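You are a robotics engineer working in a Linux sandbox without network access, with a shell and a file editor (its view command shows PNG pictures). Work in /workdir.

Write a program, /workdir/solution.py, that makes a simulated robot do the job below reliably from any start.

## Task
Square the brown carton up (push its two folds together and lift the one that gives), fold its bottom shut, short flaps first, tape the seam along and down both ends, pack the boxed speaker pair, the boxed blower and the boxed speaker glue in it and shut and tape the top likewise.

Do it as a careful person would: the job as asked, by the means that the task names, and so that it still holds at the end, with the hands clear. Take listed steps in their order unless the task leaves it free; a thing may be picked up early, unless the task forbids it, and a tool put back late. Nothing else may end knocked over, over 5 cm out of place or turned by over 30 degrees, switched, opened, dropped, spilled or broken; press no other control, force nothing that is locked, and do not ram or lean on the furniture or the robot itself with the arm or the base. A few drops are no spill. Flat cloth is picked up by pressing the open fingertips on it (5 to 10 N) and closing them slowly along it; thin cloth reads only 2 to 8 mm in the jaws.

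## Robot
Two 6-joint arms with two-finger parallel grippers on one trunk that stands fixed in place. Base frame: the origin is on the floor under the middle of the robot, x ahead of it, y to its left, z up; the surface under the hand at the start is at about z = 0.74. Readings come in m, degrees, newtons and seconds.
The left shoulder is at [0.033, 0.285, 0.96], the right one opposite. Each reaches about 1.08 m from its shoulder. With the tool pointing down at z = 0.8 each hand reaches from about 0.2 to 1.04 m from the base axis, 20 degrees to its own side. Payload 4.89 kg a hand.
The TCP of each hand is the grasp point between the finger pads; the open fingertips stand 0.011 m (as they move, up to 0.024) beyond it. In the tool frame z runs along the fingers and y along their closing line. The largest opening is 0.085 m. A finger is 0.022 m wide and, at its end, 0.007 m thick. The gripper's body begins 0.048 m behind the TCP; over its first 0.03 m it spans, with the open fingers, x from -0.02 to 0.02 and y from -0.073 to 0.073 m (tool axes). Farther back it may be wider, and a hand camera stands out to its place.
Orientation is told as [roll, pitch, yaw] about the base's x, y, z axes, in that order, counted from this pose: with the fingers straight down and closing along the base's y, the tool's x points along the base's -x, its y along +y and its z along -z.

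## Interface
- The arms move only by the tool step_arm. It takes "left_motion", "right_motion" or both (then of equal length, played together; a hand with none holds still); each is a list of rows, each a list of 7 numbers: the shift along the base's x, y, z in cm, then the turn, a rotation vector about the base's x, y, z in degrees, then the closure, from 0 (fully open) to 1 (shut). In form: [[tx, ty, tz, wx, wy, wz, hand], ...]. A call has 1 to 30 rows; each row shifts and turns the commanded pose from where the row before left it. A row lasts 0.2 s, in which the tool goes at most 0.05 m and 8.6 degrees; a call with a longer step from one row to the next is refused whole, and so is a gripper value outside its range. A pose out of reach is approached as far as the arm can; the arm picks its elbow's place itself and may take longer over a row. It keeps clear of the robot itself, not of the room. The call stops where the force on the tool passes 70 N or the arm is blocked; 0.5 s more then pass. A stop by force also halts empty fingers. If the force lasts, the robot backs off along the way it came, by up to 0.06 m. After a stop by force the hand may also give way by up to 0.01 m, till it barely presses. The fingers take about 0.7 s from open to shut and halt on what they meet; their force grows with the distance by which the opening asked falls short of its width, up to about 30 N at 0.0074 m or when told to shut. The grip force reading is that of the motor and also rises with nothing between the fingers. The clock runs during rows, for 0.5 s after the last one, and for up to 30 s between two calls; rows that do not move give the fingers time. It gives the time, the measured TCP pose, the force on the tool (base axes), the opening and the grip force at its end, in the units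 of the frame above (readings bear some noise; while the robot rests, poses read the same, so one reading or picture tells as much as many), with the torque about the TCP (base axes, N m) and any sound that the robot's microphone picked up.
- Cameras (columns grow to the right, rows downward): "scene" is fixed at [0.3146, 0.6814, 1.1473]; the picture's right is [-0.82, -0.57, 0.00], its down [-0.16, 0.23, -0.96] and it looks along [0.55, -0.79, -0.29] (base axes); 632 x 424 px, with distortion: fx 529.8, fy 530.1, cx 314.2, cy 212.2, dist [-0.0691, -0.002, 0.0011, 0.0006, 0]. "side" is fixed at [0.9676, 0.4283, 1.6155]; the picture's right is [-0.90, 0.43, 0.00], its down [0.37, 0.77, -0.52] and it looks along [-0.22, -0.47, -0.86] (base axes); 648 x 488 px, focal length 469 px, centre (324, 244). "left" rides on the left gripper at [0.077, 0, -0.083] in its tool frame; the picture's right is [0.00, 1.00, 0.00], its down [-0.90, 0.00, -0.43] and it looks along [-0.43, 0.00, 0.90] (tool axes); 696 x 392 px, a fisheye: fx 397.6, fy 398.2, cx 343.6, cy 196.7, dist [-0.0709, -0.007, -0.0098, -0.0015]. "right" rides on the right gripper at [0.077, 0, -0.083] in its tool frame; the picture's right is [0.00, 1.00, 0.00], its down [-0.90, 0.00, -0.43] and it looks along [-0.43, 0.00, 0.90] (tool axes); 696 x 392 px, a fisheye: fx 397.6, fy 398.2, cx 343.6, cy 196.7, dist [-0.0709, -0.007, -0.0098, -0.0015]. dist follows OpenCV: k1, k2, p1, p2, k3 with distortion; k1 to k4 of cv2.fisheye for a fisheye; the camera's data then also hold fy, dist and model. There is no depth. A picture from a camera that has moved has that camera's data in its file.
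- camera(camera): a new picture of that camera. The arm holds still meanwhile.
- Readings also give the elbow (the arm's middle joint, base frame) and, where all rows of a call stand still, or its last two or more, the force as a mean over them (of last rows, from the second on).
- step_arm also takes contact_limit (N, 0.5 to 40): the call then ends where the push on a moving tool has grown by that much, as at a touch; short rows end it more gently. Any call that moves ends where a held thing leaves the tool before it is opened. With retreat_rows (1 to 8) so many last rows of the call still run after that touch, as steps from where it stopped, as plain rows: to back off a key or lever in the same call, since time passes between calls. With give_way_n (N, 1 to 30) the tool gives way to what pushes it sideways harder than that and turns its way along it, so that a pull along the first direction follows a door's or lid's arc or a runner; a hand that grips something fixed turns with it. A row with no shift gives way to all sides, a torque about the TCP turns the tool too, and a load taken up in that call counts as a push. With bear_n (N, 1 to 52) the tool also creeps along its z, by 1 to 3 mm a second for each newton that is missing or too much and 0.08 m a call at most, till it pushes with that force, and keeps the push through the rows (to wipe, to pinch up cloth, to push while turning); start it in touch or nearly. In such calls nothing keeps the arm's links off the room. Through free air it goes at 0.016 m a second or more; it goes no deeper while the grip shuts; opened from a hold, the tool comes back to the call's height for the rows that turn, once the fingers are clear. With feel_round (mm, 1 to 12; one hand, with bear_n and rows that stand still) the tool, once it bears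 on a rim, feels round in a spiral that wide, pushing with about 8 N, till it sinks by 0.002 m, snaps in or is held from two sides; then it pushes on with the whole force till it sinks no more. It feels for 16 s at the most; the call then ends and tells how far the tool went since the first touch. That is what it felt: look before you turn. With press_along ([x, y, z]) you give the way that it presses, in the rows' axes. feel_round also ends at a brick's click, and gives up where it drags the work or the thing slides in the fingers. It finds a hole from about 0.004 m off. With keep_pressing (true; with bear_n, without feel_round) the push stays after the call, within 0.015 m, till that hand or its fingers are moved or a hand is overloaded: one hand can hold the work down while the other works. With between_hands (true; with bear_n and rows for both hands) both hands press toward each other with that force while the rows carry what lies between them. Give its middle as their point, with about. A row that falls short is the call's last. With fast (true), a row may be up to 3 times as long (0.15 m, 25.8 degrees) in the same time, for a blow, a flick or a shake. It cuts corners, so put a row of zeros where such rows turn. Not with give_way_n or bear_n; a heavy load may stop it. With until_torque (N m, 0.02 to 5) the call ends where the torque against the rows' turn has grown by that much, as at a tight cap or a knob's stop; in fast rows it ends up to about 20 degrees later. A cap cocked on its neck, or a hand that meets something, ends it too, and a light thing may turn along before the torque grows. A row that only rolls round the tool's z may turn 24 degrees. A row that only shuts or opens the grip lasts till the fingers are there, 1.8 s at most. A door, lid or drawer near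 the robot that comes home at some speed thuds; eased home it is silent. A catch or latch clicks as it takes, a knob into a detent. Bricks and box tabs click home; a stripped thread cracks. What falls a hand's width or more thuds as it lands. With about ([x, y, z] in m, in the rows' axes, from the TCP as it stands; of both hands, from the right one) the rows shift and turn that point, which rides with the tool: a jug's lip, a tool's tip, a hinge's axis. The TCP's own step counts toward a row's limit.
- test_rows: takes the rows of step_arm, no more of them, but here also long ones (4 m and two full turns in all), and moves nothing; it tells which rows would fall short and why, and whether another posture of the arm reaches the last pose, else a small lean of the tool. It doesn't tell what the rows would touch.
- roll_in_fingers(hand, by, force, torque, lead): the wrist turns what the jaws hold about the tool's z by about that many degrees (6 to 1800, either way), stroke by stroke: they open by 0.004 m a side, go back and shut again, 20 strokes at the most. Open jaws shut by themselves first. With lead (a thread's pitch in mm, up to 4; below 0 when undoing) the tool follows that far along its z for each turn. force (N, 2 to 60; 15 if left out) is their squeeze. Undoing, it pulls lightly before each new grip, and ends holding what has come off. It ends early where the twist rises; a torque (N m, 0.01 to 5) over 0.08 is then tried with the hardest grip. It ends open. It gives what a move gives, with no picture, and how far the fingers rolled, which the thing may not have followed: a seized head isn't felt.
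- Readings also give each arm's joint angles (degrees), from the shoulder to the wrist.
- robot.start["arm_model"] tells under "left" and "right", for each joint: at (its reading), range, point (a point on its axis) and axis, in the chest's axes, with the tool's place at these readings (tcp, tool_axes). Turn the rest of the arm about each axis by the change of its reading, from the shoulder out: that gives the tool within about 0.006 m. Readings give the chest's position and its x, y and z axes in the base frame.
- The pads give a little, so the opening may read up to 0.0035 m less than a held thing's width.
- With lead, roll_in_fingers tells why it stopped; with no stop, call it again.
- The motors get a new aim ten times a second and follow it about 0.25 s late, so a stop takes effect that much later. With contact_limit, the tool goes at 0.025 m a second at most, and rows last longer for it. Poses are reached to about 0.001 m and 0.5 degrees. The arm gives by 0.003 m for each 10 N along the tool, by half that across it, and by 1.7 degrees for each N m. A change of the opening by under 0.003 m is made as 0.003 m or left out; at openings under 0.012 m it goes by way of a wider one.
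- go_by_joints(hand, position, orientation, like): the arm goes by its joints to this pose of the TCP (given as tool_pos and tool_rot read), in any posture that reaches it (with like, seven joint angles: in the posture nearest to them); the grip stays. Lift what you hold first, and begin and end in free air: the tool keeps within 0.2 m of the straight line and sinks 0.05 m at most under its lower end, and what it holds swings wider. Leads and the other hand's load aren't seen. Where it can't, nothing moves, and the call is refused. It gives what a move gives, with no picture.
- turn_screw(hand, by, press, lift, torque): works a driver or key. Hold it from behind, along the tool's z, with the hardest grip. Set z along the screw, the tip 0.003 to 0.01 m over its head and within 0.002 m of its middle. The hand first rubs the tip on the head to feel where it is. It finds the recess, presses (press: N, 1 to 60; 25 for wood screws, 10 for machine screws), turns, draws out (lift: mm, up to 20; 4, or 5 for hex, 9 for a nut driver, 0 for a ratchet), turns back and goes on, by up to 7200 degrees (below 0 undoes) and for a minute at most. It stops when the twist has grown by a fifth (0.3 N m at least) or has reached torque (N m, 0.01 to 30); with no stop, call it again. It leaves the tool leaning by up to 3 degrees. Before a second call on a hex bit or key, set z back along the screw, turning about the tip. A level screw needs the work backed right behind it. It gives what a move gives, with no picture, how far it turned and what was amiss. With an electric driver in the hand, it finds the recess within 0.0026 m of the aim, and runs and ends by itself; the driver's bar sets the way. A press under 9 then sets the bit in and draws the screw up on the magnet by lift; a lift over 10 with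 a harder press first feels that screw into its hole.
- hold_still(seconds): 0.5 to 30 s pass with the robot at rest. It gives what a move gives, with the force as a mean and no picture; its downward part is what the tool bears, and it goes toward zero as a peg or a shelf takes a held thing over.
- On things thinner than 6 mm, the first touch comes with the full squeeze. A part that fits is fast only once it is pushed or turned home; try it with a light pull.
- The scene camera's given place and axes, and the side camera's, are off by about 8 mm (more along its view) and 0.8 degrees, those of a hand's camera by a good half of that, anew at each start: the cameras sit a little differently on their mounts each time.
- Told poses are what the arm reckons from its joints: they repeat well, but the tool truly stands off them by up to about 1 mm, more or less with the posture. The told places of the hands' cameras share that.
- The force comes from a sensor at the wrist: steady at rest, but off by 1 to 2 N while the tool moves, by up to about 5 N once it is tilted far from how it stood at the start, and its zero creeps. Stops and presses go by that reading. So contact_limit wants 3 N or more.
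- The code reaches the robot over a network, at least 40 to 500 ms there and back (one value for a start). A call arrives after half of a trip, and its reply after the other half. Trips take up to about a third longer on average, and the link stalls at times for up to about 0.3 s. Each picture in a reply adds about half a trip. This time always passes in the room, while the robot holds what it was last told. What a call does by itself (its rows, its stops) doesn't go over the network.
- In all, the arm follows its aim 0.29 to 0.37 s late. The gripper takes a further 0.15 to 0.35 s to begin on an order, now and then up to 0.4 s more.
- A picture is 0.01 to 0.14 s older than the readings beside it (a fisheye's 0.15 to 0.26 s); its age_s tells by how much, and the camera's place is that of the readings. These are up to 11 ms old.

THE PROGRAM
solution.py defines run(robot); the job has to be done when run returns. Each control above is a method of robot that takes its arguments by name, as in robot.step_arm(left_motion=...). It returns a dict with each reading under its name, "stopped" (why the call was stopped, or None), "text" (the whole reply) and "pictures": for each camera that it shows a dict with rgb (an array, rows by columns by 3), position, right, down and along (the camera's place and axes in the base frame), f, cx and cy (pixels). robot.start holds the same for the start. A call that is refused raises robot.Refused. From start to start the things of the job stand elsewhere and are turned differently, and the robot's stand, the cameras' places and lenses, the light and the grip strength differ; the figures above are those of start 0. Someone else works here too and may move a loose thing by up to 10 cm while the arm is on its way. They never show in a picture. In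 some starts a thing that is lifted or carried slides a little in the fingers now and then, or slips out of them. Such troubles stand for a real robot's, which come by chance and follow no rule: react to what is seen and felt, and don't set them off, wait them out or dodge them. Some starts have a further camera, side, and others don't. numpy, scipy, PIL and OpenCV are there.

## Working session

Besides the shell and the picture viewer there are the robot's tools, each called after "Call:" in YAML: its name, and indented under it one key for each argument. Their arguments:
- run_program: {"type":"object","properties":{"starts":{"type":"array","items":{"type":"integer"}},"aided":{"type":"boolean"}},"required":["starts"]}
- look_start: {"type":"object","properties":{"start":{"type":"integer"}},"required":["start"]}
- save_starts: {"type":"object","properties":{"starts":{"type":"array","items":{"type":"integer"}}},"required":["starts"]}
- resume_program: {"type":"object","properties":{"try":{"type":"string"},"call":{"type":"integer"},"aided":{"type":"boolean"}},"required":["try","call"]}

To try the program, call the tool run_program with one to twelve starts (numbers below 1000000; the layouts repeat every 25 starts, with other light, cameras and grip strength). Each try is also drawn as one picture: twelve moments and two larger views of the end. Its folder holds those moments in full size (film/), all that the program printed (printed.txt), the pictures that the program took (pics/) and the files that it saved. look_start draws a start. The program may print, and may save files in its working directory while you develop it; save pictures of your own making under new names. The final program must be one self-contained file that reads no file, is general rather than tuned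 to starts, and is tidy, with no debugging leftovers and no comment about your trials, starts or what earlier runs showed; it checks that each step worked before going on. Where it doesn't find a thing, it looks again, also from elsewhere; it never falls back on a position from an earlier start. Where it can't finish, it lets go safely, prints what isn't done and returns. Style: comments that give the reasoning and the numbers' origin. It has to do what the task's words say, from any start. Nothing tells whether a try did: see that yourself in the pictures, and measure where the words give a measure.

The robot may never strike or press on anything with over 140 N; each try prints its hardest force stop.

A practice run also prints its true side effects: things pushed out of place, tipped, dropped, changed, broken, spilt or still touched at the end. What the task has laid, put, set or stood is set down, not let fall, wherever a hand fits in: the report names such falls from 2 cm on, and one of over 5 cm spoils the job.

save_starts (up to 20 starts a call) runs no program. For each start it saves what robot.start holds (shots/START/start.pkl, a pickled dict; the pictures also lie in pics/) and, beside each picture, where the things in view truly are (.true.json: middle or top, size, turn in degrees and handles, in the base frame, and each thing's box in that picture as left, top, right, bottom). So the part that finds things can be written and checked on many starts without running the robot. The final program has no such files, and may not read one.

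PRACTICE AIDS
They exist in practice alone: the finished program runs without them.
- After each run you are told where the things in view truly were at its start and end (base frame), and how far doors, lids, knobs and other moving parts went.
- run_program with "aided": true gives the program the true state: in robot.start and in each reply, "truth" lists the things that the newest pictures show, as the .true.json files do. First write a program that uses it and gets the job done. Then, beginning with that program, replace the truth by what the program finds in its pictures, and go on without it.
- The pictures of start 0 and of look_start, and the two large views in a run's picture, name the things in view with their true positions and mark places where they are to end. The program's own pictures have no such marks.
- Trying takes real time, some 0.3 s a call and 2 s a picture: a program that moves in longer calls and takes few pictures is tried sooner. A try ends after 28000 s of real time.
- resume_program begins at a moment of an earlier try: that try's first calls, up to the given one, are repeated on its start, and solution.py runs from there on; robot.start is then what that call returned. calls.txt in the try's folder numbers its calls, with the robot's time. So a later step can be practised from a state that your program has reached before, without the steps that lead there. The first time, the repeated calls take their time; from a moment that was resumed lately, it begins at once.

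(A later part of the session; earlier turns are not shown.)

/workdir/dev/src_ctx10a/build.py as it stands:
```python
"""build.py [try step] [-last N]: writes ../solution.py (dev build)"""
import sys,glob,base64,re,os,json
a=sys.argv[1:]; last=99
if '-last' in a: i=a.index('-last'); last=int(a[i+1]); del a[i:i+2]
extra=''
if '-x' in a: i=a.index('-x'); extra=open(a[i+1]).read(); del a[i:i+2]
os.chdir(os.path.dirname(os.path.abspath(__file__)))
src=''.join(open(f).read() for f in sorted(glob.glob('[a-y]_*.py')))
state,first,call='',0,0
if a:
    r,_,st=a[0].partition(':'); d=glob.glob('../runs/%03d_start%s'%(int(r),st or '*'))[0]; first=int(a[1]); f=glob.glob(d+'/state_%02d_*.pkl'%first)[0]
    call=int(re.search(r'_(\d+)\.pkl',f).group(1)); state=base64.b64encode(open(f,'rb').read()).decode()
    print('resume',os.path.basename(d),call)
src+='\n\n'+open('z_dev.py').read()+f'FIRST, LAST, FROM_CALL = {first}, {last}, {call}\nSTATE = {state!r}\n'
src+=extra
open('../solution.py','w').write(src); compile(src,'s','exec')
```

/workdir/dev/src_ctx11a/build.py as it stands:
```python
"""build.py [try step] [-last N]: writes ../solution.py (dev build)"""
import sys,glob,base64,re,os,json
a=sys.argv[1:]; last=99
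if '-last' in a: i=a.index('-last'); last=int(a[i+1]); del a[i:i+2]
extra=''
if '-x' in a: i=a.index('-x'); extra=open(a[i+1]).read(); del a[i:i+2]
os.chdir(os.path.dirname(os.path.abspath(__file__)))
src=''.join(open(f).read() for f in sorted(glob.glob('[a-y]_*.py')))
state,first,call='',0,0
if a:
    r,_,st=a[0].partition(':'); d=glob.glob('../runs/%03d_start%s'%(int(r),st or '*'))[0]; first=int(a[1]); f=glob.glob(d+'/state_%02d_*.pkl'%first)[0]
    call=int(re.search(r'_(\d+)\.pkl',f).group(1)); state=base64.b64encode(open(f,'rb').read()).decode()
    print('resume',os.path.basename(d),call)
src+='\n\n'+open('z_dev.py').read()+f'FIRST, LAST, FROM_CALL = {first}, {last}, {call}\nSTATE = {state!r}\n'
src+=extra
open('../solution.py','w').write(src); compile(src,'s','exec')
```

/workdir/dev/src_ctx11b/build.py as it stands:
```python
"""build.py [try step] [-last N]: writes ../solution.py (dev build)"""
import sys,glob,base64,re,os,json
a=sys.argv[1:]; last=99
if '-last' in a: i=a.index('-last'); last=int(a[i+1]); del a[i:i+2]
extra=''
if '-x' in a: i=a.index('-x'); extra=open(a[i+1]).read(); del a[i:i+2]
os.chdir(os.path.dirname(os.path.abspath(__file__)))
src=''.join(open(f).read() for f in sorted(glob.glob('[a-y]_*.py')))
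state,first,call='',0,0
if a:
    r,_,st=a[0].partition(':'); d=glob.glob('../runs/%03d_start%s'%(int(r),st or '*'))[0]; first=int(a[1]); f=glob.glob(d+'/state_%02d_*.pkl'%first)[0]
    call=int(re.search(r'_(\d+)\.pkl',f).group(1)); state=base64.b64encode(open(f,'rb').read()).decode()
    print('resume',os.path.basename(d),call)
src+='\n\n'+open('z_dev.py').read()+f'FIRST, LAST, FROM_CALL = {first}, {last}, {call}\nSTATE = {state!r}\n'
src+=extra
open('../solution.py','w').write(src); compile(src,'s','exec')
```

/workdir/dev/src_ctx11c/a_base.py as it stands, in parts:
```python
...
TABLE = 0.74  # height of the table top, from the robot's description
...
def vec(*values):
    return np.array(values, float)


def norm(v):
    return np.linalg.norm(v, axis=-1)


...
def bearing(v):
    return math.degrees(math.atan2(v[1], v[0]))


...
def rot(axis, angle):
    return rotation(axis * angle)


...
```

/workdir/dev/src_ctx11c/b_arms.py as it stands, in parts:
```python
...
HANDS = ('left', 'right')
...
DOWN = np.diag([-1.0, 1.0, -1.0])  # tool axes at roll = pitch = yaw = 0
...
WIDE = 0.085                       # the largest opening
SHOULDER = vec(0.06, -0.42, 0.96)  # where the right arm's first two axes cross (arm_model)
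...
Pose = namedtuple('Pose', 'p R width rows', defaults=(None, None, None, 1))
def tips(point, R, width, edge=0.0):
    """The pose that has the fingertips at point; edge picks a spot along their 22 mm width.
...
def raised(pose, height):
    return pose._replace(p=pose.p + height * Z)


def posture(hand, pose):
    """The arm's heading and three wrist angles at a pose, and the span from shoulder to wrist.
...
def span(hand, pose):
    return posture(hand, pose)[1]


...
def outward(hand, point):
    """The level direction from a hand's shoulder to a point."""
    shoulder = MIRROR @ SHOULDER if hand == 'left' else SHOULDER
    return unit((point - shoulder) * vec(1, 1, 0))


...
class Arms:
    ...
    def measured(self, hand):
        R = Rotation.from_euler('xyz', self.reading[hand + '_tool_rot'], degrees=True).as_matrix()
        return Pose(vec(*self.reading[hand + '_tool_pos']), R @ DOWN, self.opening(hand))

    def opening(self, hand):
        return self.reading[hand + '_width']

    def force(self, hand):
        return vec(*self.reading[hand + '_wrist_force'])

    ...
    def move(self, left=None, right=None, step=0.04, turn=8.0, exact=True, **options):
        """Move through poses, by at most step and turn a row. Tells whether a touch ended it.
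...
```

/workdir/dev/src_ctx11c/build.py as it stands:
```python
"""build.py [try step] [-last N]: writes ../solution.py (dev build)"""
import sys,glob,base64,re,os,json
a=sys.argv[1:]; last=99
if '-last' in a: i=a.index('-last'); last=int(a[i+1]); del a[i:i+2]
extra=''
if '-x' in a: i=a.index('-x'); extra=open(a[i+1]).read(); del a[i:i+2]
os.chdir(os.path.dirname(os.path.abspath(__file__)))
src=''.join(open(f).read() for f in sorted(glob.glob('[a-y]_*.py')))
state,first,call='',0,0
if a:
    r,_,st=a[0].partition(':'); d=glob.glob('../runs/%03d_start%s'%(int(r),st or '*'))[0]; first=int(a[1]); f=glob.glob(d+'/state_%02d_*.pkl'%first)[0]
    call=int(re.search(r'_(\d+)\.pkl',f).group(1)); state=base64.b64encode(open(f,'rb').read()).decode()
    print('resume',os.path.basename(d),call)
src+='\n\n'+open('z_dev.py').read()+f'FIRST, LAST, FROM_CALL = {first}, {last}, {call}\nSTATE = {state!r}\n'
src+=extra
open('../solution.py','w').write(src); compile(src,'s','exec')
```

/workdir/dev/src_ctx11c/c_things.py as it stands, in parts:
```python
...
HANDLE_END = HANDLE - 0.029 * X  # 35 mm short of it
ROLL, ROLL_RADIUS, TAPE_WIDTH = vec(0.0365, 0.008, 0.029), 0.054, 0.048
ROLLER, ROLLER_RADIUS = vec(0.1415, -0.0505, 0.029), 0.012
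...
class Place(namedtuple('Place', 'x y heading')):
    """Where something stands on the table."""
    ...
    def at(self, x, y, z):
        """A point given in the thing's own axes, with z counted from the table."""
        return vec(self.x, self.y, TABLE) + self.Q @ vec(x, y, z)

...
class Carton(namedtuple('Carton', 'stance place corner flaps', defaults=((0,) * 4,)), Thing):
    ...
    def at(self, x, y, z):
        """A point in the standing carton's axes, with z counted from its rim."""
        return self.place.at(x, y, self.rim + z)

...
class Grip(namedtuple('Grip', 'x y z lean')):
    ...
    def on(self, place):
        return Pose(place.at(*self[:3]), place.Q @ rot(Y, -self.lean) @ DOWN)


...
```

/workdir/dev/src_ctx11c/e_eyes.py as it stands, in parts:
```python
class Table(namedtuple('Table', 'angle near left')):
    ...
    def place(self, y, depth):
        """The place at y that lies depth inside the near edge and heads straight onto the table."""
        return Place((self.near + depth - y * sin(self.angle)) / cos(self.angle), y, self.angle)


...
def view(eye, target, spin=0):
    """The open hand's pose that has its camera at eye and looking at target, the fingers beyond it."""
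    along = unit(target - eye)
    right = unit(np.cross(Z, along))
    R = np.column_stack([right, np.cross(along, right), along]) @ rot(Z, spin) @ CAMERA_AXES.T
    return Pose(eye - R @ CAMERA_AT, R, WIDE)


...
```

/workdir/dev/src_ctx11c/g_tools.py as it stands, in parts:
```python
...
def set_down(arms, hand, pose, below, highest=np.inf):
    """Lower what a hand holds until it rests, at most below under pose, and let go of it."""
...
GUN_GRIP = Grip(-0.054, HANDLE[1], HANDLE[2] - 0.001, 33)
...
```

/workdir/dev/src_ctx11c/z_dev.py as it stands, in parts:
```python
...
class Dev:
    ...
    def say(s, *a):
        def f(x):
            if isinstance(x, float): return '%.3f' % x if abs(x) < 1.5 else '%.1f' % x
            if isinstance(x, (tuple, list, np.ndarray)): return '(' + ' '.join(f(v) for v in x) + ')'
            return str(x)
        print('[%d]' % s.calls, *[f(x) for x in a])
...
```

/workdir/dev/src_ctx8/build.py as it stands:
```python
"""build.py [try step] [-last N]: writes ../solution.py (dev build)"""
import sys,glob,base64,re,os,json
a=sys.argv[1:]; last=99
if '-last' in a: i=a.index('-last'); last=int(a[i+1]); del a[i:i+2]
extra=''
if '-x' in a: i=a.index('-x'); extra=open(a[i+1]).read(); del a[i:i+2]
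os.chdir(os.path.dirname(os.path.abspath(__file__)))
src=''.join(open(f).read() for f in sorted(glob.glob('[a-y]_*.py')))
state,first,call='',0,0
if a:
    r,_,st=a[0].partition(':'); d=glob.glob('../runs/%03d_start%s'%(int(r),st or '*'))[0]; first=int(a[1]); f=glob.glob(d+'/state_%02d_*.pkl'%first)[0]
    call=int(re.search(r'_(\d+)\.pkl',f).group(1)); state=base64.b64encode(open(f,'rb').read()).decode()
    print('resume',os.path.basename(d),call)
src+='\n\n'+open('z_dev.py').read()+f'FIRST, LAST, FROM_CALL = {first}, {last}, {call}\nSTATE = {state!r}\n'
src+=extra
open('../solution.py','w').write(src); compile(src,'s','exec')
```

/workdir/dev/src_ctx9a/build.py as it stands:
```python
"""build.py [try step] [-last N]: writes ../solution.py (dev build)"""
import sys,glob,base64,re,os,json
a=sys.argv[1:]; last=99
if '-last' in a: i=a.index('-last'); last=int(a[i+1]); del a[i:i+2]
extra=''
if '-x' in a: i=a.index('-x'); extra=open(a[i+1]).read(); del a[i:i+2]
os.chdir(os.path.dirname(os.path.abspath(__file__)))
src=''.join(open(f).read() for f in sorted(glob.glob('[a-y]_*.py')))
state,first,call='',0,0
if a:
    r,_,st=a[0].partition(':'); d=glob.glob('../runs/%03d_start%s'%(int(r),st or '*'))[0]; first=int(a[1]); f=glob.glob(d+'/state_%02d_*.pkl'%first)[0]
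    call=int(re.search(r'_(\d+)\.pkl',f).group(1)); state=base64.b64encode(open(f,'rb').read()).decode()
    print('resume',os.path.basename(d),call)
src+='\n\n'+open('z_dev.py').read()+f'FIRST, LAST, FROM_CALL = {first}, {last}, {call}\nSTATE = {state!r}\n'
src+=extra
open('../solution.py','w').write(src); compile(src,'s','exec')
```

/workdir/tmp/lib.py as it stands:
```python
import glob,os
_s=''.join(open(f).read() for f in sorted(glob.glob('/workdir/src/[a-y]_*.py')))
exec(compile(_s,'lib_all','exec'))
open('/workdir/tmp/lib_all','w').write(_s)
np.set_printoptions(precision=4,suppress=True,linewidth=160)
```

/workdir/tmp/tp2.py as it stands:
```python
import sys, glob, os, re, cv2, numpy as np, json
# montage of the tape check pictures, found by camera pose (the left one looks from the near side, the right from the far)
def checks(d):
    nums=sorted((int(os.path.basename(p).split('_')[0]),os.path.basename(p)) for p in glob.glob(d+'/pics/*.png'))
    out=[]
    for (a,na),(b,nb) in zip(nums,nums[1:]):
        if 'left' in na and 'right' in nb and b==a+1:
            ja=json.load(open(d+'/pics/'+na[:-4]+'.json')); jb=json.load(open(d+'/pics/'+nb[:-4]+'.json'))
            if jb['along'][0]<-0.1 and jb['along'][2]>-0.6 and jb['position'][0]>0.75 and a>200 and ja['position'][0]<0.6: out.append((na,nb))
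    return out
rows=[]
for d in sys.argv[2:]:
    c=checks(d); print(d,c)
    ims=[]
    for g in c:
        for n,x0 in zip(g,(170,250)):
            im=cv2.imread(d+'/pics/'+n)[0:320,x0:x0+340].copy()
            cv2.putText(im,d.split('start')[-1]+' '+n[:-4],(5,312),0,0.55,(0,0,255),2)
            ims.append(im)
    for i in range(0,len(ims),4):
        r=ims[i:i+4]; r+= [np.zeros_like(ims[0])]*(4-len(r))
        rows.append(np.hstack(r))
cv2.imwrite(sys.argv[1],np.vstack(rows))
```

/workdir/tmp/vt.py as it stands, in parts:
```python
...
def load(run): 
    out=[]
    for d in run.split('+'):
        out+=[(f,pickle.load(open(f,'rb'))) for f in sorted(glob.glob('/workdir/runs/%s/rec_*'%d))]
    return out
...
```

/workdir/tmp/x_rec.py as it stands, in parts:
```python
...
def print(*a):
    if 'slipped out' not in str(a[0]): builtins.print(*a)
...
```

View /workdir/tmp/m1.png

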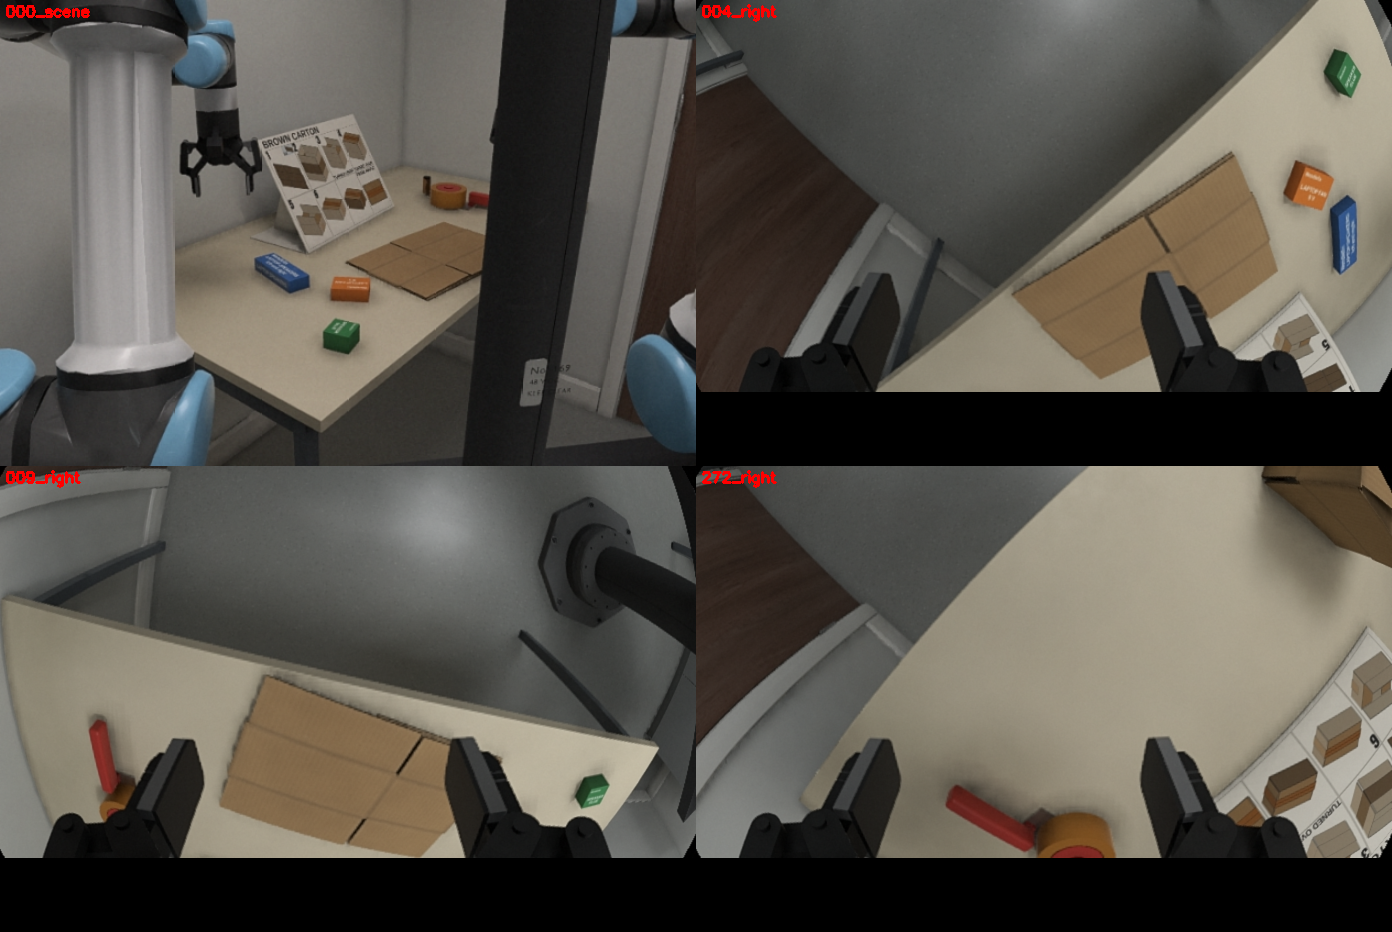

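```bash
cd /workdir; ls -d runs/*_start{21,46,71,96} 2>/dev/null; cat src/[a-y]_*.py > tmp/lib.py; cd tmp; python - <<'EOF'
import pickle,glob,numpy as np,itertools
from lib import *
for d in glob.glob('../runs/*_start21')+glob.glob('../runs/*_start46')+glob.glob('../runs/*_start71'):
    for f in sorted(glob.glob(d+'/rec_*.pkl'))[:8]:
        r=pickle.load(open(f,'rb')); g=r['truth'].get('red tape gun')
        if g: print(f,g['centre'],g['yaw'],g['handles']); break
    print(open(d+'/printed.txt').read()[:600])
s=pickle.load(open('../shots/21/start.pkl','rb'))
for j in s['arm_model']['right']['joints'] if 'joints' in s['arm_model']['right'] else s['arm_model']['right'].items(): print(j)
print(s['chest position'], s['chest axes'])
EOF
grep -h "table" ../runs/0[78]*_start*/printed.txt | sed 's/.*table/table/' | awk '{print $2,$3,$4,$10,$11,$12}' | sort -u | head -70
```

```text
runs/076_start21
runs/077_start21
(-2 0.590 0.360) (0.817 -0.587 13.1)
(-2 0.600 0.410) (0.918 -0.602 9.1)
(0 0.590 0.340) (0.808 -0.644 10.5)
(0 0.600 0.340) (0.808 -0.644 10.5)
(0 0.600 0.340) (0.816 -0.587 13.1)
(0 0.600 0.340) (0.817 -0.588 13.1)
(0 0.600 0.340) (0.824 -0.667 21.4)
(0 0.600 0.340) (0.825 -0.667 21.4)
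(0 0.600 0.390) (0.850 -0.531 27.2)
(0 0.600 0.390) (0.933 -0.600 -2.4)
(0 0.600 0.440) (0.884 -0.511 3.1)
(0 0.600 0.440) (0.909 -0.528 12.7)
(0 0.600 0.440) (0.919 -0.552 -1.8)
(0 0.600 0.480) (0.904 -0.490 17.1)
(0 0.640 0.340) (0.868 -0.589 27.9)
(0 0.640 0.340) (0.868 -0.590 28.0)
(0 0.640 0.390) (0.869 -0.576 12.7)
(0 0.640 0.390) (0.870 -0.576 12.7)
(0 0.640 0.390) (0.982 -0.571 -6.6)
(0 0.640 0.440) (0.847 -0.554 10.8)
(0 0.640 0.440) (0.965 -0.545 0.718)
(0 0.640 0.440) (0.965 -0.545 0.789)
(0 0.640 0.440) (0.965 -0.546 0.715)
(0 0.640 0.440) (0.966 -0.545 0.577)
(0 0.640 0.440) (0.966 -0.545 0.626)
(0 0.640 0.490) (0.836 -0.545 11.1)
(0 0.640 0.490) (0.983 -0.482 5.3)
(0 0.650 0.330) (0.864 -0.677 12.0)
(0 0.650 0.330) (0.864 -0.677 12.1)
(0 0.650 0.340) (0.865 -0.677 12.1)
(0 0.650 0.390) (0.886 -0.635 -10.3)
(0 0.690 0.390) (0.948 -0.528 28.7)
(44 0.300 -0.150) (1.236 -0.395 49.0)Traceback (most recent call last):
  File "<stdin>", line 7, in <module>
FileNotFoundError: [Errno 2] No such file or directory: '../runs/076_start21/printed.txt'
```

```bash
cd /workdir/tmp; ls ../runs/076_start21 ../runs/077_start21 | head -40 | tr '\n' ' '; cat ../runs/077_start21/printed.txt;  python - <<'EOF'
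import pickle,glob,numpy as np,itertools
from lib import *
for f in sorted(glob.glob('../runs/077_start21/rec_*.pkl')):
    r=pickle.load(open(f,'rb')); g=r['truth'].get('red tape gun')
    if g: print(f,g); break
s=pickle.load(open('../shots/21/start.pkl','rb'))
print(s['arm_model']['right'])
print(s['chest position'], s['chest axes'])
pl=Place(1.236,-0.395,49)
end=pl.at(-0.151,-0.0175,0.029); print('handle end',end, norm(end-SHOULDER), 'grip', GUN_GRIP.on(pl).p, span('right',GUN_GRIP.on(pl)))
for name,top in (('top of handle end',pl.at(-0.14,-0.0175,0.044)),('mid',pl.at(-0.12,-0.0175,0.044)),('roll',pl.at(*ROLL[:2],0.058))):
  best=[]
  for turn,lean,spin in itertools.product(range(-60,61,5),range(15,91,5),(0,90,-90,160,-160)):
    R=rot(Z,bearing(outward('right',top))+turn)@rot(Y,-lean)@DOWN@rot(Z,spin)
    P=tips(top,R,0.0,0); a,l=posture('right',P); best.append((round(l,3),turn,lean,spin,a.round().tolist()))
  print(name,top,sorted(best)[:3])
EOF
```

```text
../runs/076_start21: pics  ../runs/077_start21: calls.txt film film.png pics printed.txt rec_0004_overview.pkl rec_0008_overview.pkl rec_0012_circle.pkl rec_0015_circle.pkl rec_0019_circle.pkl rec_0022_circle.pkl rec_0026_overview.pkl rec_0030_overview.pkl rec_0033_close_up.pkl rec_0036_close_up.pkl rec_0039_close_up.pkl rec_0042_close_up.pkl rec_0052_close_up.pkl rec_0055_close_up.pkl rec_0058_close_up.pkl rec_0068_close_up.pkl rec_0071_close_up.pkl rec_0074_close_up.pkl rec_0084_close_up.pkl rec_0087_close_up.pkl rec_0090_close_up.pkl rec_0094_close_up.pkl rec_0105_close_up.pkl rec_0129_close_up.pkl rec_0139_close_up.pkl rec_0154_close_up.pkl rec_0163_close_up.pkl rec_0171_close_up.pkl rec_0180_close_up.pkl rec_0204_close_up.pkl rec_0207_close_up.pkl [33] gun 1.24 -0.40 h49 r-0 p-0 n 11
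[33] table (44 0.300 -0.150) C (0.765 -0.077 35.7) G (1.236 -0.395 49.0)
[105] find (lying (0.583 0.035 49.4) 2.2 (0.684 -0.194 -0.068 0.108)) n 4 GUESS (0.592 0.082 35.7)
[208] at take_gun:1393 move:221 split:289 C[0.665,-0.126,0.866] y-19 t90 a87 b49/89/53/94 t1/0/1/-0
Trouble: [ 1.21 -0.45  0.77] is too far for the right hand
[214] at take_gun:1393 move:221 split:289 C[0.665,-0.126,0.866] y-19 t90 a87 b49/89/53/94 t1/0/1/-0
Trouble: [ 1.21 -0.45  0.77] is too far for the right hand
[220] at take_gun:1393 move:221 split:289 C[0.665,-0.126,0.866] y-19 t90 a87 b49/89/53/94 t1/0/1/-0
Trouble: [ 1.21 -0.45  0.77] is too far for the right hand
[226] at take_gun:1393 move:221 split:289 C[0.665,-0.126,0.866] y-19 t90 a87 b49/89/53/94 t1/0/1/-0
Trouble: [ 1.21 -0.45  0.77] is too far for the right hand
[228] FAILED the tape does not go on (tape:1753)
[228] 0@0 1@33 2@90 3@139 4@163 5@171 6@204 t=418 C[0.665,-0.126,0.866] y-19 t90 a87 b49/89/53/94 t1/0/1/-0
../runs/077_start21/rec_0207_close_up.pkl {'name': 'red tape gun', 'centre': [1.237, -0.397, 0.769], 'size': [0.307, 0.125, 0.058], 'yaw': 48.0, 'tilt': 0, 'foot_top_z': [0.74, 0.798], 'handles': [[1.187, -0.478, 0.769]]}
{'at': [-11.06, 11.72, 0.0, 96.44, 108.22, 89.98, -11.01], 'range': [[-170.0, 170.0], [-95.0, 112.0], [0.0, 0.0], [2.0, 164.0], [-66.0, 273.0], [-170.0, 170.0], [-175.0, 175.0]], 'point': [[0.06, -0.42, 0.0], [0.0865, -0.2846, 0.0], [0.0865, -0.2846, 0.0], [0.1461, -0.4297, 0.4161], [0.5116, -0.5011, 0.294], [0.536, -0.3765, 0.294], [0.6343, -0.3957, 0.1941]], 'axis': [[0.0, 0.0, 1.0], [0.1918, 0.9814, 0.0], [0.0, 0.0, 0.0], [0.1918, 0.9814, 0.0], [-0.1918, -0.9814, 0.0], [-0.9814, 0.1918, -0.0011], [0.0012, 0.0002, -1.0]], 'slides': [False, False, False, False, False, False, False], 'tcp': [0.6344, -0.3956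, 0.052], 'tool_axes': [[-1.0, 0.0009, -0.0012], [0.0009, 1.0, 0.0002], [0.0012, 0.0002, -1.0]]}
[-0.0, -0.0001, 0.96] [[1.0, -0.0002, 0.0], [0.0002, 1.0, 0.0], [0.0, 0.0, 1.0]]
handle end [ 1.1501425  -0.52044218  0.769     ] 1.1112966800440303 grip [ 1.21378023 -0.44723535  0.768     ] 0.9706742342655598
top of handle end [ 1.15735915 -0.51214037  0.784     ] [(0.82, 0, 60, -160, [-14.0, -60.0, 82.0, -164.0]), (0.82, 0, 60, -90, [-14.0, -60.0, 82.0, -94.0]), (0.82, 0, 60, 0, [-14.0, -60.0, 82.0, -4.0])]
mid [ 1.17048033 -0.49704618  0.784     ] [(0.832, 0, 60, -160, [-13.0, -60.0, 82.0, -164.0]), (0.832, 0, 60, -90, [-13.0, -60.0, 82.0, -94.0]), (0.832, 0, 60, 0, [-13.0, -60.0, 82.0, -4.0])]
roll [ 1.25390848 -0.36220463  0.798     ] [(0.912, 0, 60, -160, [-5.0, -60.0, 83.0, -164.0]), (0.912, 0, 60, -90, [-5.0, -60.0, 83.0, -94.0]), (0.912, 0, 60, 0, [-5.0, -60.0, 83.0, -4.0])]
```

```bash
cd /workdir; cat > solution.py <<'EOF'
def run(robot):
    print(robot.start['text'][:1500])
    for c in ('scene', 'side', 'right'):
        try: robot.camera(camera=c)
        except Exception as e: print(e)
EOF
ls runs/084_start112/film; ls runs/084_start112/pics | grep png | tr '\n' ' '; echo; grep -c . runs/084_start112/calls.txt; grep -n -v "step_arm$\|hold_still$\|camera$" runs/084_start112/calls.txt runs/084_start116/calls.txt | head
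```

```text
00_0s.png
01_62s.png
02_100s.png
03_164s.png
04_267s.png
05_371s.png
06_574s.png
07_751s.png
08_924s.png
09_1138s.png
10_1331s.png
11_1634s.png
000_left.png 000_right.png 000_scene.png 000_side.png 003_left.png 004_right.png 008_left.png 009_right.png 013_left.png 014_right.png 017_left.png 022_left.png 023_right.png 026_right.png 030_left.png 034_left.png 037_left.png 053_left.png 057_left.png 060_left.png 073_left.png 077_left.png 081_left.png 093_left.png 097_left.png 100_left.png 104_left.png 105_right.png 133_left.png 134_right.png 145_left.png 146_right.png 165_left.png 166_right.png 175_left.png 176_right.png 185_left.png 186_right.png 195_left.png 196_right.png 224_left.png 225_right.png 228_right.png 240_left.png 241_right.png 245_right.png 248_right.png 259_left.png 260_right.png 263_right.png 278_left.png 279_right.png 283_right.png 286_left.png 287_right.png 291_right.png 300_left.png 304_left.png 326_left.png 327_right.png 330_right.png 334_right.png 337_right.png 347_left.png 348_right.png 352_right.png 355_right.png 358_right.png 369_left.png 370_right.png 373_right.png 389_left.png 390_right.png 393_right.png 396_left.png 397_right.png 401_right.png 410_left.png 414_left.png 494_left.png 495_right.png 498_right.png 501_left.png 502_right.png 520_left.png 521_right.png 539_left.png 540_right.png 543_left.png 546_left.png 549_left.png 558_right.png 566_left.png 567_right.png 570_left.png 573_left.png 576_left.png 585_right.png 593_left.png 594_right.png 597_left.png 600_left.png 609_right.png 617_left.png 618_right.png 621_left.png 624_left.png 625_right.png 632_left.png 633_right.png 644_left.png 645_right.png 676_left.png 677_right.png 680_right.png 688_left.png 692_left.png 728_left.png 729_right.png 732_right.png 735_left.png 737_right.png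 741_right.png 749_left.png 753_left.png 786_left.png 787_right.png 790_right.png 793_left.png 794_right.png 798_right.png 806_left.png 810_left.png 892_left.png 893_right.png 896_right.png 899_left.png 900_right.png 
838
```

Call:
resume_program:
  try: "084_start116"
  call: 277

```text
start 116: the program ran to its end; ended at 590 s after 3 calls; force stops 1, the hardest at 70 N; side effects: none; picture: runs/085_start116/film.png
truly, at the start (base frame, m): brown carton middle [0.837, -0.169, 0.742], turned -71.0 degrees; boxed speaker pair middle [0.901, 0.224, 0.755], turned -165.0 degrees; brown carton inside top [0.795, -0.183, 0.818], turned -71.0 degrees; boxed blower middle [0.92, 0.055, 0.755], turned 114.0 degrees; boxed speaker glue middle [0.721, 0.075, 0.758], turned -150.0 degrees; brown carton back bottom flap middle [0.802, -0.34, 0.751], turned to 0.0 degrees (shut 90.0, open 0.0); brown carton front bottom flap middle [0.753, -0.198, 0.742], turned to 0.0 degrees (shut 90.0, open 0.0); brown carton left bottom flap middle [0.745, -0.163, 0.748], turned to 0.0 degrees (shut 90.0, open 0.0); brown carton back wall middle [0.886, -0.311, 0.751], turned to 178.0 degrees (shut 90.0, open 0.0); red tape gun middle [0.848, -0.556, 0.769], turned 10.0 degrees; brown carton left wall middle [0.826, -0.136, 0.748], turned to 2.0 degrees (shut 90.0, open 0.0)
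truly, at the end (base frame, m): brown carton middle [0.694, -0.125, 0.866], turned -18.0 degrees; boxed speaker pair middle [0.901, 0.224, 0.755], turned -165.0 degrees; brown carton inside top [0.718, -0.052, 0.911], turned -18.0 degrees; boxed blower middle [0.762, 0.196, 0.755], turned 114.0 degrees; boxed speaker glue middle [0.703, 0.29, 0.758], turned -150.0 degrees; red tape gun middle [0.872, -0.45, 0.767], turned 116.0 degrees; brown carton back bottom flap middle [0.738, -0.01, 0.94], turned to 52.8 degrees (shut 90.0, open 0.0); brown carton left bottom flap middle [0.65, -0.032, 0.912], turned to 92.3 degrees (shut 90.0, open 0.0); brown carton back wall middle [0.747, 0.019, 0.866], turned to 92.5 degrees (shut 90.0, open 0.0); brown carton front bottom flap middle [0.704, -0.096, 0.94], turned to 53.1 degrees (shut 90.0, open 0.0); brown carton left wall middle [0.615, -0.018, 0.866], turned to 87.5 degrees (shut 90.0, open 0.0); brown carton right bottom flap middle [0.792, -0.074, 0.914], turned to 88.8 degrees (shut 90.0, open 0.0); brown carton back top flap middle [0.747, 0.019, 0.778], turned to 1.4 degrees (shut 90.0, open 0.0); brown carton left top flap middle [0.615, -0.018, 0.782], turned to 0.0 degrees (shut 90.0, open 0.0); brown carton right wall middle [0.828, -0.087, 0.866], turned to 87.5 degrees (shut 90.0, open 0.0); carton leaflet middle [1.204, -0.221, 0.873], turned -100.0 degrees
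truly, parts that move: brown carton back bottom flap turns from 90 (shut) to 0 (open) degrees: 0 at the start, -0.4 to 90.5 on the way, 52.8 at the end; brown carton front bottom flap turns from 90 (shut) to 0 (open) degrees: 0 at the start, 0 to 90.3 on the way, 53.1 at the end; brown carton left bottom flap turns from 90 (shut) to 0 (open) degrees: 0 at the start, 0 to 167.4 on the way, 92.3 at the end; brown carton back wall turns from 90 (shut) to 0 (open) degrees: 178 at the start, 45 to 178 on the way, 92.5 at the end; brown carton left wall turns from 90 (shut) to 0 (open) degrees: 2 at the start, 2 to 135 on the way, 87.5 at the end; brown carton left top flap turns from 90 (shut) to 0 (open) degrees: 0 at the start, 0 to 0 on the way, 0 at the end; brown carton front top flap turns from 90 (shut) to 0 (open) degrees: 0 at the start, 0 to 2.2 on the way, 1.3 at the end; brown carton back top flap turns from 90 (shut) to 0 (open) degrees: 0 at the start, 0 to 2.8 on the way, 1.4 at the end
clock: 588.3
left_tool_pos: [0.6572, 0.1611, 1.1442]
left_tool_rot: [-0.2, -17.0, -73.1]
left_wrist_force: [-1.1, -0.1, -0.2]
left_wrist_torque: [0.0, -0.13, 0.05]
left_width: 0.0848
left_grasp_force: 0.1
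left_joint angles: [5.6, 13.9, 0.0, 77.3, 97.6, 74.3, -66.7]
left_elbow: [0.1611, 0.4029, 1.373]
right_tool_pos: [0.9021, -0.4974, 0.9416]
right_tool_rot: [-0.1, -0.2, -61.2]
right_wrist_force: [-0.8, 0.7, 0.3]
right_wrist_torque: [-0.09, -0.1, -0.02]
right_width: 0.0
right_grasp_force: 30.8
right_joint angles: [-14.3, 54.0, 0.0, 39.8, 93.9, 90.2, 46.9]
right_elbow: [0.3949, -0.4979, 1.2099]
right joints allow a turn about the tool's z of: [120.0, -220.0]
chest position: [-0.0003, 0.0003, 0.9599]
chest axes: [[1.0, 0.0, 0.0002], [0.0, 1.0, -0.0002], [-0.0002, 0.0002, 1.0]]
stops so far: 1, the hardest at 70 N
stopped in row 7 (right hand): the held thing left the tool; the commanded pose is now the measured one
```

```bash
cd /workdir; cat > tmp/sc1.py <<'EOF'

def scratch(job):
    arms = job.arms; r = arms.robot
    def snap(tag):
        for c in ('scene', 'side'): r.camera(camera=c)
        g = DEV.T.get('red tape gun'); DEV.say(tag, arms.measured('right').p, arms.opening('right'), arms.force('right'), g and (g['centre'], g['yaw'], g['tilt'], g['handles']))
    for h in HANDS: arms.aim[h] = arms.measured(h)._replace(width=0.0 if h == 'right' else WIDE)
    snap('start')
    g = DEV.T['red tape gun']; place = Place(0.848, -0.556, 10.5)
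    top = vec(*g['centre']) + 0.0365 * rot(Z, g['yaw']) @ X
    arms.holding['right'] = arms.aim['right']
    def nose_on_table(slope, lean):
        nose = vec(ROLLER[0] + ROLLER_RADIUS, 0, 0)
        tip = place.at(*nose + rot(Y, slope) @ (HANDLE_END - nose))
        return tips(tip, place.Q @ rot(Y, -lean) @ DOWN, 0.0)
    hanging = Pose(vec(*top[:2], TABLE + 0.34))
    try:
        for p in [hanging, Pose(R=place.Q @ DOWN), raised(nose_on_table(75, 60), 0.05)]:
            arms.move(right=p, step=0.025); snap('a')
        for slope in range(75, 4, -5):
            arms.move(right=nose_on_table(slope, 35 + slope / 3), step=0.015)
            if slope % 15 == 0: snap('slope %d' % slope)
        set_down(arms, 'right', nose_on_table(0, 35), 0.01); snap('down')
    except Trouble as e: print(e); snap('t')
EOF
python src/build.py -x tmp/sc1.py
```

```text
(no output)
```

Call:
resume_program:
  try: "084_start116"
  call: 293
  aided: true

```text
start 116: the program ran to its end; ended at 670 s after 43 calls; force stops 0; side effects: spares gun on the floor; picture: runs/086_start116/film.png
truly, at the start (base frame, m): brown carton middle [0.837, -0.169, 0.742], turned -71.0 degrees; boxed speaker pair middle [0.901, 0.224, 0.755], turned -165.0 degrees; brown carton inside top [0.795, -0.183, 0.818], turned -71.0 degrees; boxed blower middle [0.92, 0.055, 0.755], turned 114.0 degrees; boxed speaker glue middle [0.721, 0.075, 0.758], turned -150.0 degrees; brown carton back bottom flap middle [0.802, -0.34, 0.751], turned to 0.0 degrees (shut 90.0, open 0.0); brown carton front bottom flap middle [0.753, -0.198, 0.742], turned to 0.0 degrees (shut 90.0, open 0.0); brown carton left bottom flap middle [0.745, -0.163, 0.748], turned to 0.0 degrees (shut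 90.0, open 0.0); brown carton back wall middle [0.886, -0.311, 0.751], turned to 178.0 degrees (shut 90.0, open 0.0); red tape gun middle [0.848, -0.556, 0.769], turned 10.0 degrees; brown carton left wall middle [0.826, -0.136, 0.748], turned to 2.0 degrees (shut 90.0, open 0.0)
truly, at the end (base frame, m): brown carton middle [0.694, -0.125, 0.866], turned -18.0 degrees; boxed speaker pair middle [0.901, 0.224, 0.755], turned -165.0 degrees; brown carton inside top [0.718, -0.052, 0.911], turned -18.0 degrees; boxed blower middle [0.762, 0.196, 0.755], turned 114.0 degrees; boxed speaker glue middle [0.703, 0.29, 0.758], turned -150.0 degrees; brown carton back bottom flap middle [0.738, -0.01, 0.94], turned to 52.8 degrees (shut 90.0, open 0.0); brown carton left bottom flap middle [0.65, -0.032, 0.912], turned to 92.3 degrees (shut 90.0, open 0.0); brown carton back wall middle [0.747, 0.019, 0.866], turned to 92.5 degrees (shut 90.0, open 0.0); brown carton front bottom flap middle [0.704, -0.096, 0.94], turned to 53.1 degrees (shut 90.0, open 0.0); brown carton left wall middle [0.615, -0.018, 0.866], turned to 87.5 degrees (shut 90.0, open 0.0); brown carton right bottom flap middle [0.792, -0.074, 0.914], turned to 88.8 degrees (shut 90.0, open 0.0); brown carton back top flap middle [0.747, 0.019, 0.778], turned to 1.4 degrees (shut 90.0, open 0.0); brown carton left top flap middle [0.615, -0.018, 0.782], turned to 0.0 degrees (shut 90.0, open 0.0); brown carton right wall middle [0.828, -0.087, 0.866], turned to 87.5 degrees (shut 90.0, open 0.0)
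truly, parts that move: brown carton back bottom flap turns from 90 (shut) to 0 (open) degrees: 0 at the start, 0 to 52.8 on the way, 52.8 at the end; brown carton front bottom flap turns from 90 (shut) to 0 (open) degrees: 0 at the start, 0 to 53.1 on the way, 53.1 at the end; brown carton left bottom flap turns from 90 (shut) to 0 (open) degrees: 0 at the start, 0 to 92.3 on the way, 92.3 at the end; brown carton back wall turns from 90 (shut) to 0 (open) degrees: 178 at the start, 92.5 to 178 on the way, 92.5 at the end; brown carton left wall turns from 90 (shut) to 0 (open) degrees: 2 at the start, 2 to 87.5 on the way, 87.5 at the end; brown carton right bottom flap turns from 90 (shut) to 0 (open) degrees: 88.8 at the start, 88.8 to 88.8 on the way, 88.8 at the end; brown carton back top flap turns from 90 (shut) to 0 (open) degrees: 1.4 at the start, 1.4 to 1.4 on the way, 1.4 at the end; brown carton left top flap turns from 90 (shut) to 0 (open) degrees: 0 at the start, 0 to 0 on the way, 0 at the end
[2] start (0.906 -0.561 0.808) 0.022 (-0.700 0.600 -4.4) ((0.872 -0.450 0.793) 116.0 178 ((0.897 -0.542 0.790)))
[5] a (0.856 -0.416 1.080) 0.022 (-0.200 0.500 -4.4) ((0.821 -0.305 1.064) 116.0 178 ((0.847 -0.397 1.062)))
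[8] a (0.856 -0.416 1.081) 0.022 (-0.800 0.200 -4.3) ((0.740 -0.420 1.057) -169.0 178 ((0.835 -0.420 1.061)))
[11] a (0.940 -0.556 1.071) 0.022 (1.5 3.4 -4.8) ((0.903 -0.545 0.958) -170.0 117 ((0.947 -0.554 1.042)))
[14] slope 75 (0.940 -0.555 1.020) 0.022 (1.5 3.2 -4.8) ((0.903 -0.545 0.908) -169.0 116 ((0.947 -0.554 0.992)))
[19] slope 60 (0.874 -0.567 1.002) 0.022 (1.400 3.0 -4.2) ((0.828 -0.558 0.893) -170.0 121 ((0.879 -0.566 0.973)))
[24] slope 45 (0.816 -0.579 0.969) 0.022 (1.6 2.2 2.9) ((0.754 -0.574 0.869) -168.0 130 ((0.816 -0.579 0.940)))
[29] slope 30 (0.770 -0.587 0.918) 0.022 (1.7 2.7 -4.6) ((0.695 -0.584 0.829) -169.0 139 ((0.768 -0.588 0.891)))
[34] slope 15 (0.737 -0.594 0.859) 0.022 (-0.900 2.7 1.9) ((0.652 -0.591 0.780) -170.0 146 ((0.731 -0.594 0.832)))
[43] down (0.702 -0.600 0.845) 0.033 (1.000 2.1 -0.500) ((0.589 -0.595 0.544) 170.0 98 ((0.595 -0.613 0.637)))
```

```bash
cd /workdir; python tmp/tp2.py tmp/m1.png runs/084_start{112,119}; python tmp/tp2.py tmp/m2.png runs/084_start{111,115}; awk 'NR>=590 && NR<=760' runs/084_start112/calls.txt | sed 's/ s step_arm//; s/ s hold_still/h/; s/ s camera/C/' | tr '\n' ';'
```

```text
runs/084_start112 [('286_left.png', '287_right.png'), ('396_left.png', '397_right.png'), ('501_left.png', '502_right.png'), ('793_left.png', '794_right.png'), ('899_left.png', '900_right.png')]
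runs/084_start119 [('286_left.png', '287_right.png'), ('371_left.png', '372_right.png'), ('478_left.png', '479_right.png'), ('755_left.png', '756_right.png')]
runs/084_start111 [('448_left.png', '449_right.png'), ('604_left.png', '605_right.png'), ('867_left.png', '868_right.png')]
runs/084_start115 [('352_left.png', '353_right.png'), ('578_left.png', '579_right.png'), ('684_left.png', '685_right.png')]
590 1164.1;591 1165.3;592 1166.6;593 1167.6;594 1168.7;595 1171.0;596 1172.1;597 1174.0;598 1175.0;599 1178.5;600 1185.2;601 1186.5;602 1187.7;603 1189.0;604 1190.0;605 1191.1;606 1192.2;607 1195.7;608 1199.8;609 1206.5;610 1207.5;611 1208.8;612 1210.1;613 1211.3;614 1212.4;615 1215.8;616 1218.5;617 1219.8h;618 1220.0C;619 1220.3C;620 1224.9;621 1226.2h;622 1226.3C;623 1229.7;624 1232.8;625 1236.2;626 1238.3;627 1240.9;628 1243.6;629 1244.8h;630 1245.1C;631 1247.8;632 1249.3;633 1250.5h;634 1250.7C;635 1254.8;636 1256.0h;637 1257.3;638 1258.5h;639 1259.9;640 1261.2h;641 1262.8;642 1264.0h;643 1266.9;644 1269.7;645 1271.5;646 1272.8;647 1274.0;648 1275.1;649 1276.8;650 1280.2;651 1281.4h;652 1283.3;653 1284.4;654 1285.9;655 1286.9;656 1288.4;657 1289.8;658 1293.2;659 1295.2;660 1298.3;661 1304.6;662 1306.4;663 1309.1;664 1311.3;665 1313.0;666 1314.7;667 1318.3;668 1319.5h;669 1319.7C;670 1320.0C;671 1323.5;672 1324.7h;673 1324.9C;674 1329.1;675 1330.3h;676 1330.6C;677 1330.9C;678 1334.7;679 1338.1;680 1339.2h;681 1339.5C;682 1343.5;683 1346.4;684 1348.9;685 1350.9;686 1353.6;687 1356.1;688 1357.3h;689 1357.5C;690 1360.1;691 1361.6;692 1362.8h;693 1363.0C;694 1367.0;695 1368.3h;696 1369.6;697 1370.8h;698 1372.2;699 1373.5h;700 1375.2;701 1376.4h;702 1379.2;703 1381.9;704 1383.8;705 1385.1;706 1386.5;707 1387.6;708 1389.3;709 1392.8;710 1394.0h;711 1395.9;712 1397.0;713 1398.4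;714 1399.7;715 1401.7;716 1404.8;717 1410.9;718 1412.8;719 1415.6;720 1417.9;721 1419.5;722 1421.2;723 1424.9;724 1426.1h;725 1426.3C;726 1426.7C;727 1430.2;728 1431.4h;729 1431.6C;730 1435.8;731 1437.0h;732 1437.2C;733 1437.5C;734 1441.3;735 1443.7;736 1444.9h;737 1445.1C;738 1448.3;739 1451.2;740 1453.7;741 1455.7;742 1458.4;743 1461.2;744 1462.4h;745 1462.6C;746 1465.2;747 1466.7;748 1467.9h;749 1468.1C;750 1472.2;751 1473.4h;752 1474.6;753 1475.8h;754 1477.5;755 1478.7h;756 1480.4;757 1481.6h;758 1484.2;759 1486.9;760 1488.8;
```

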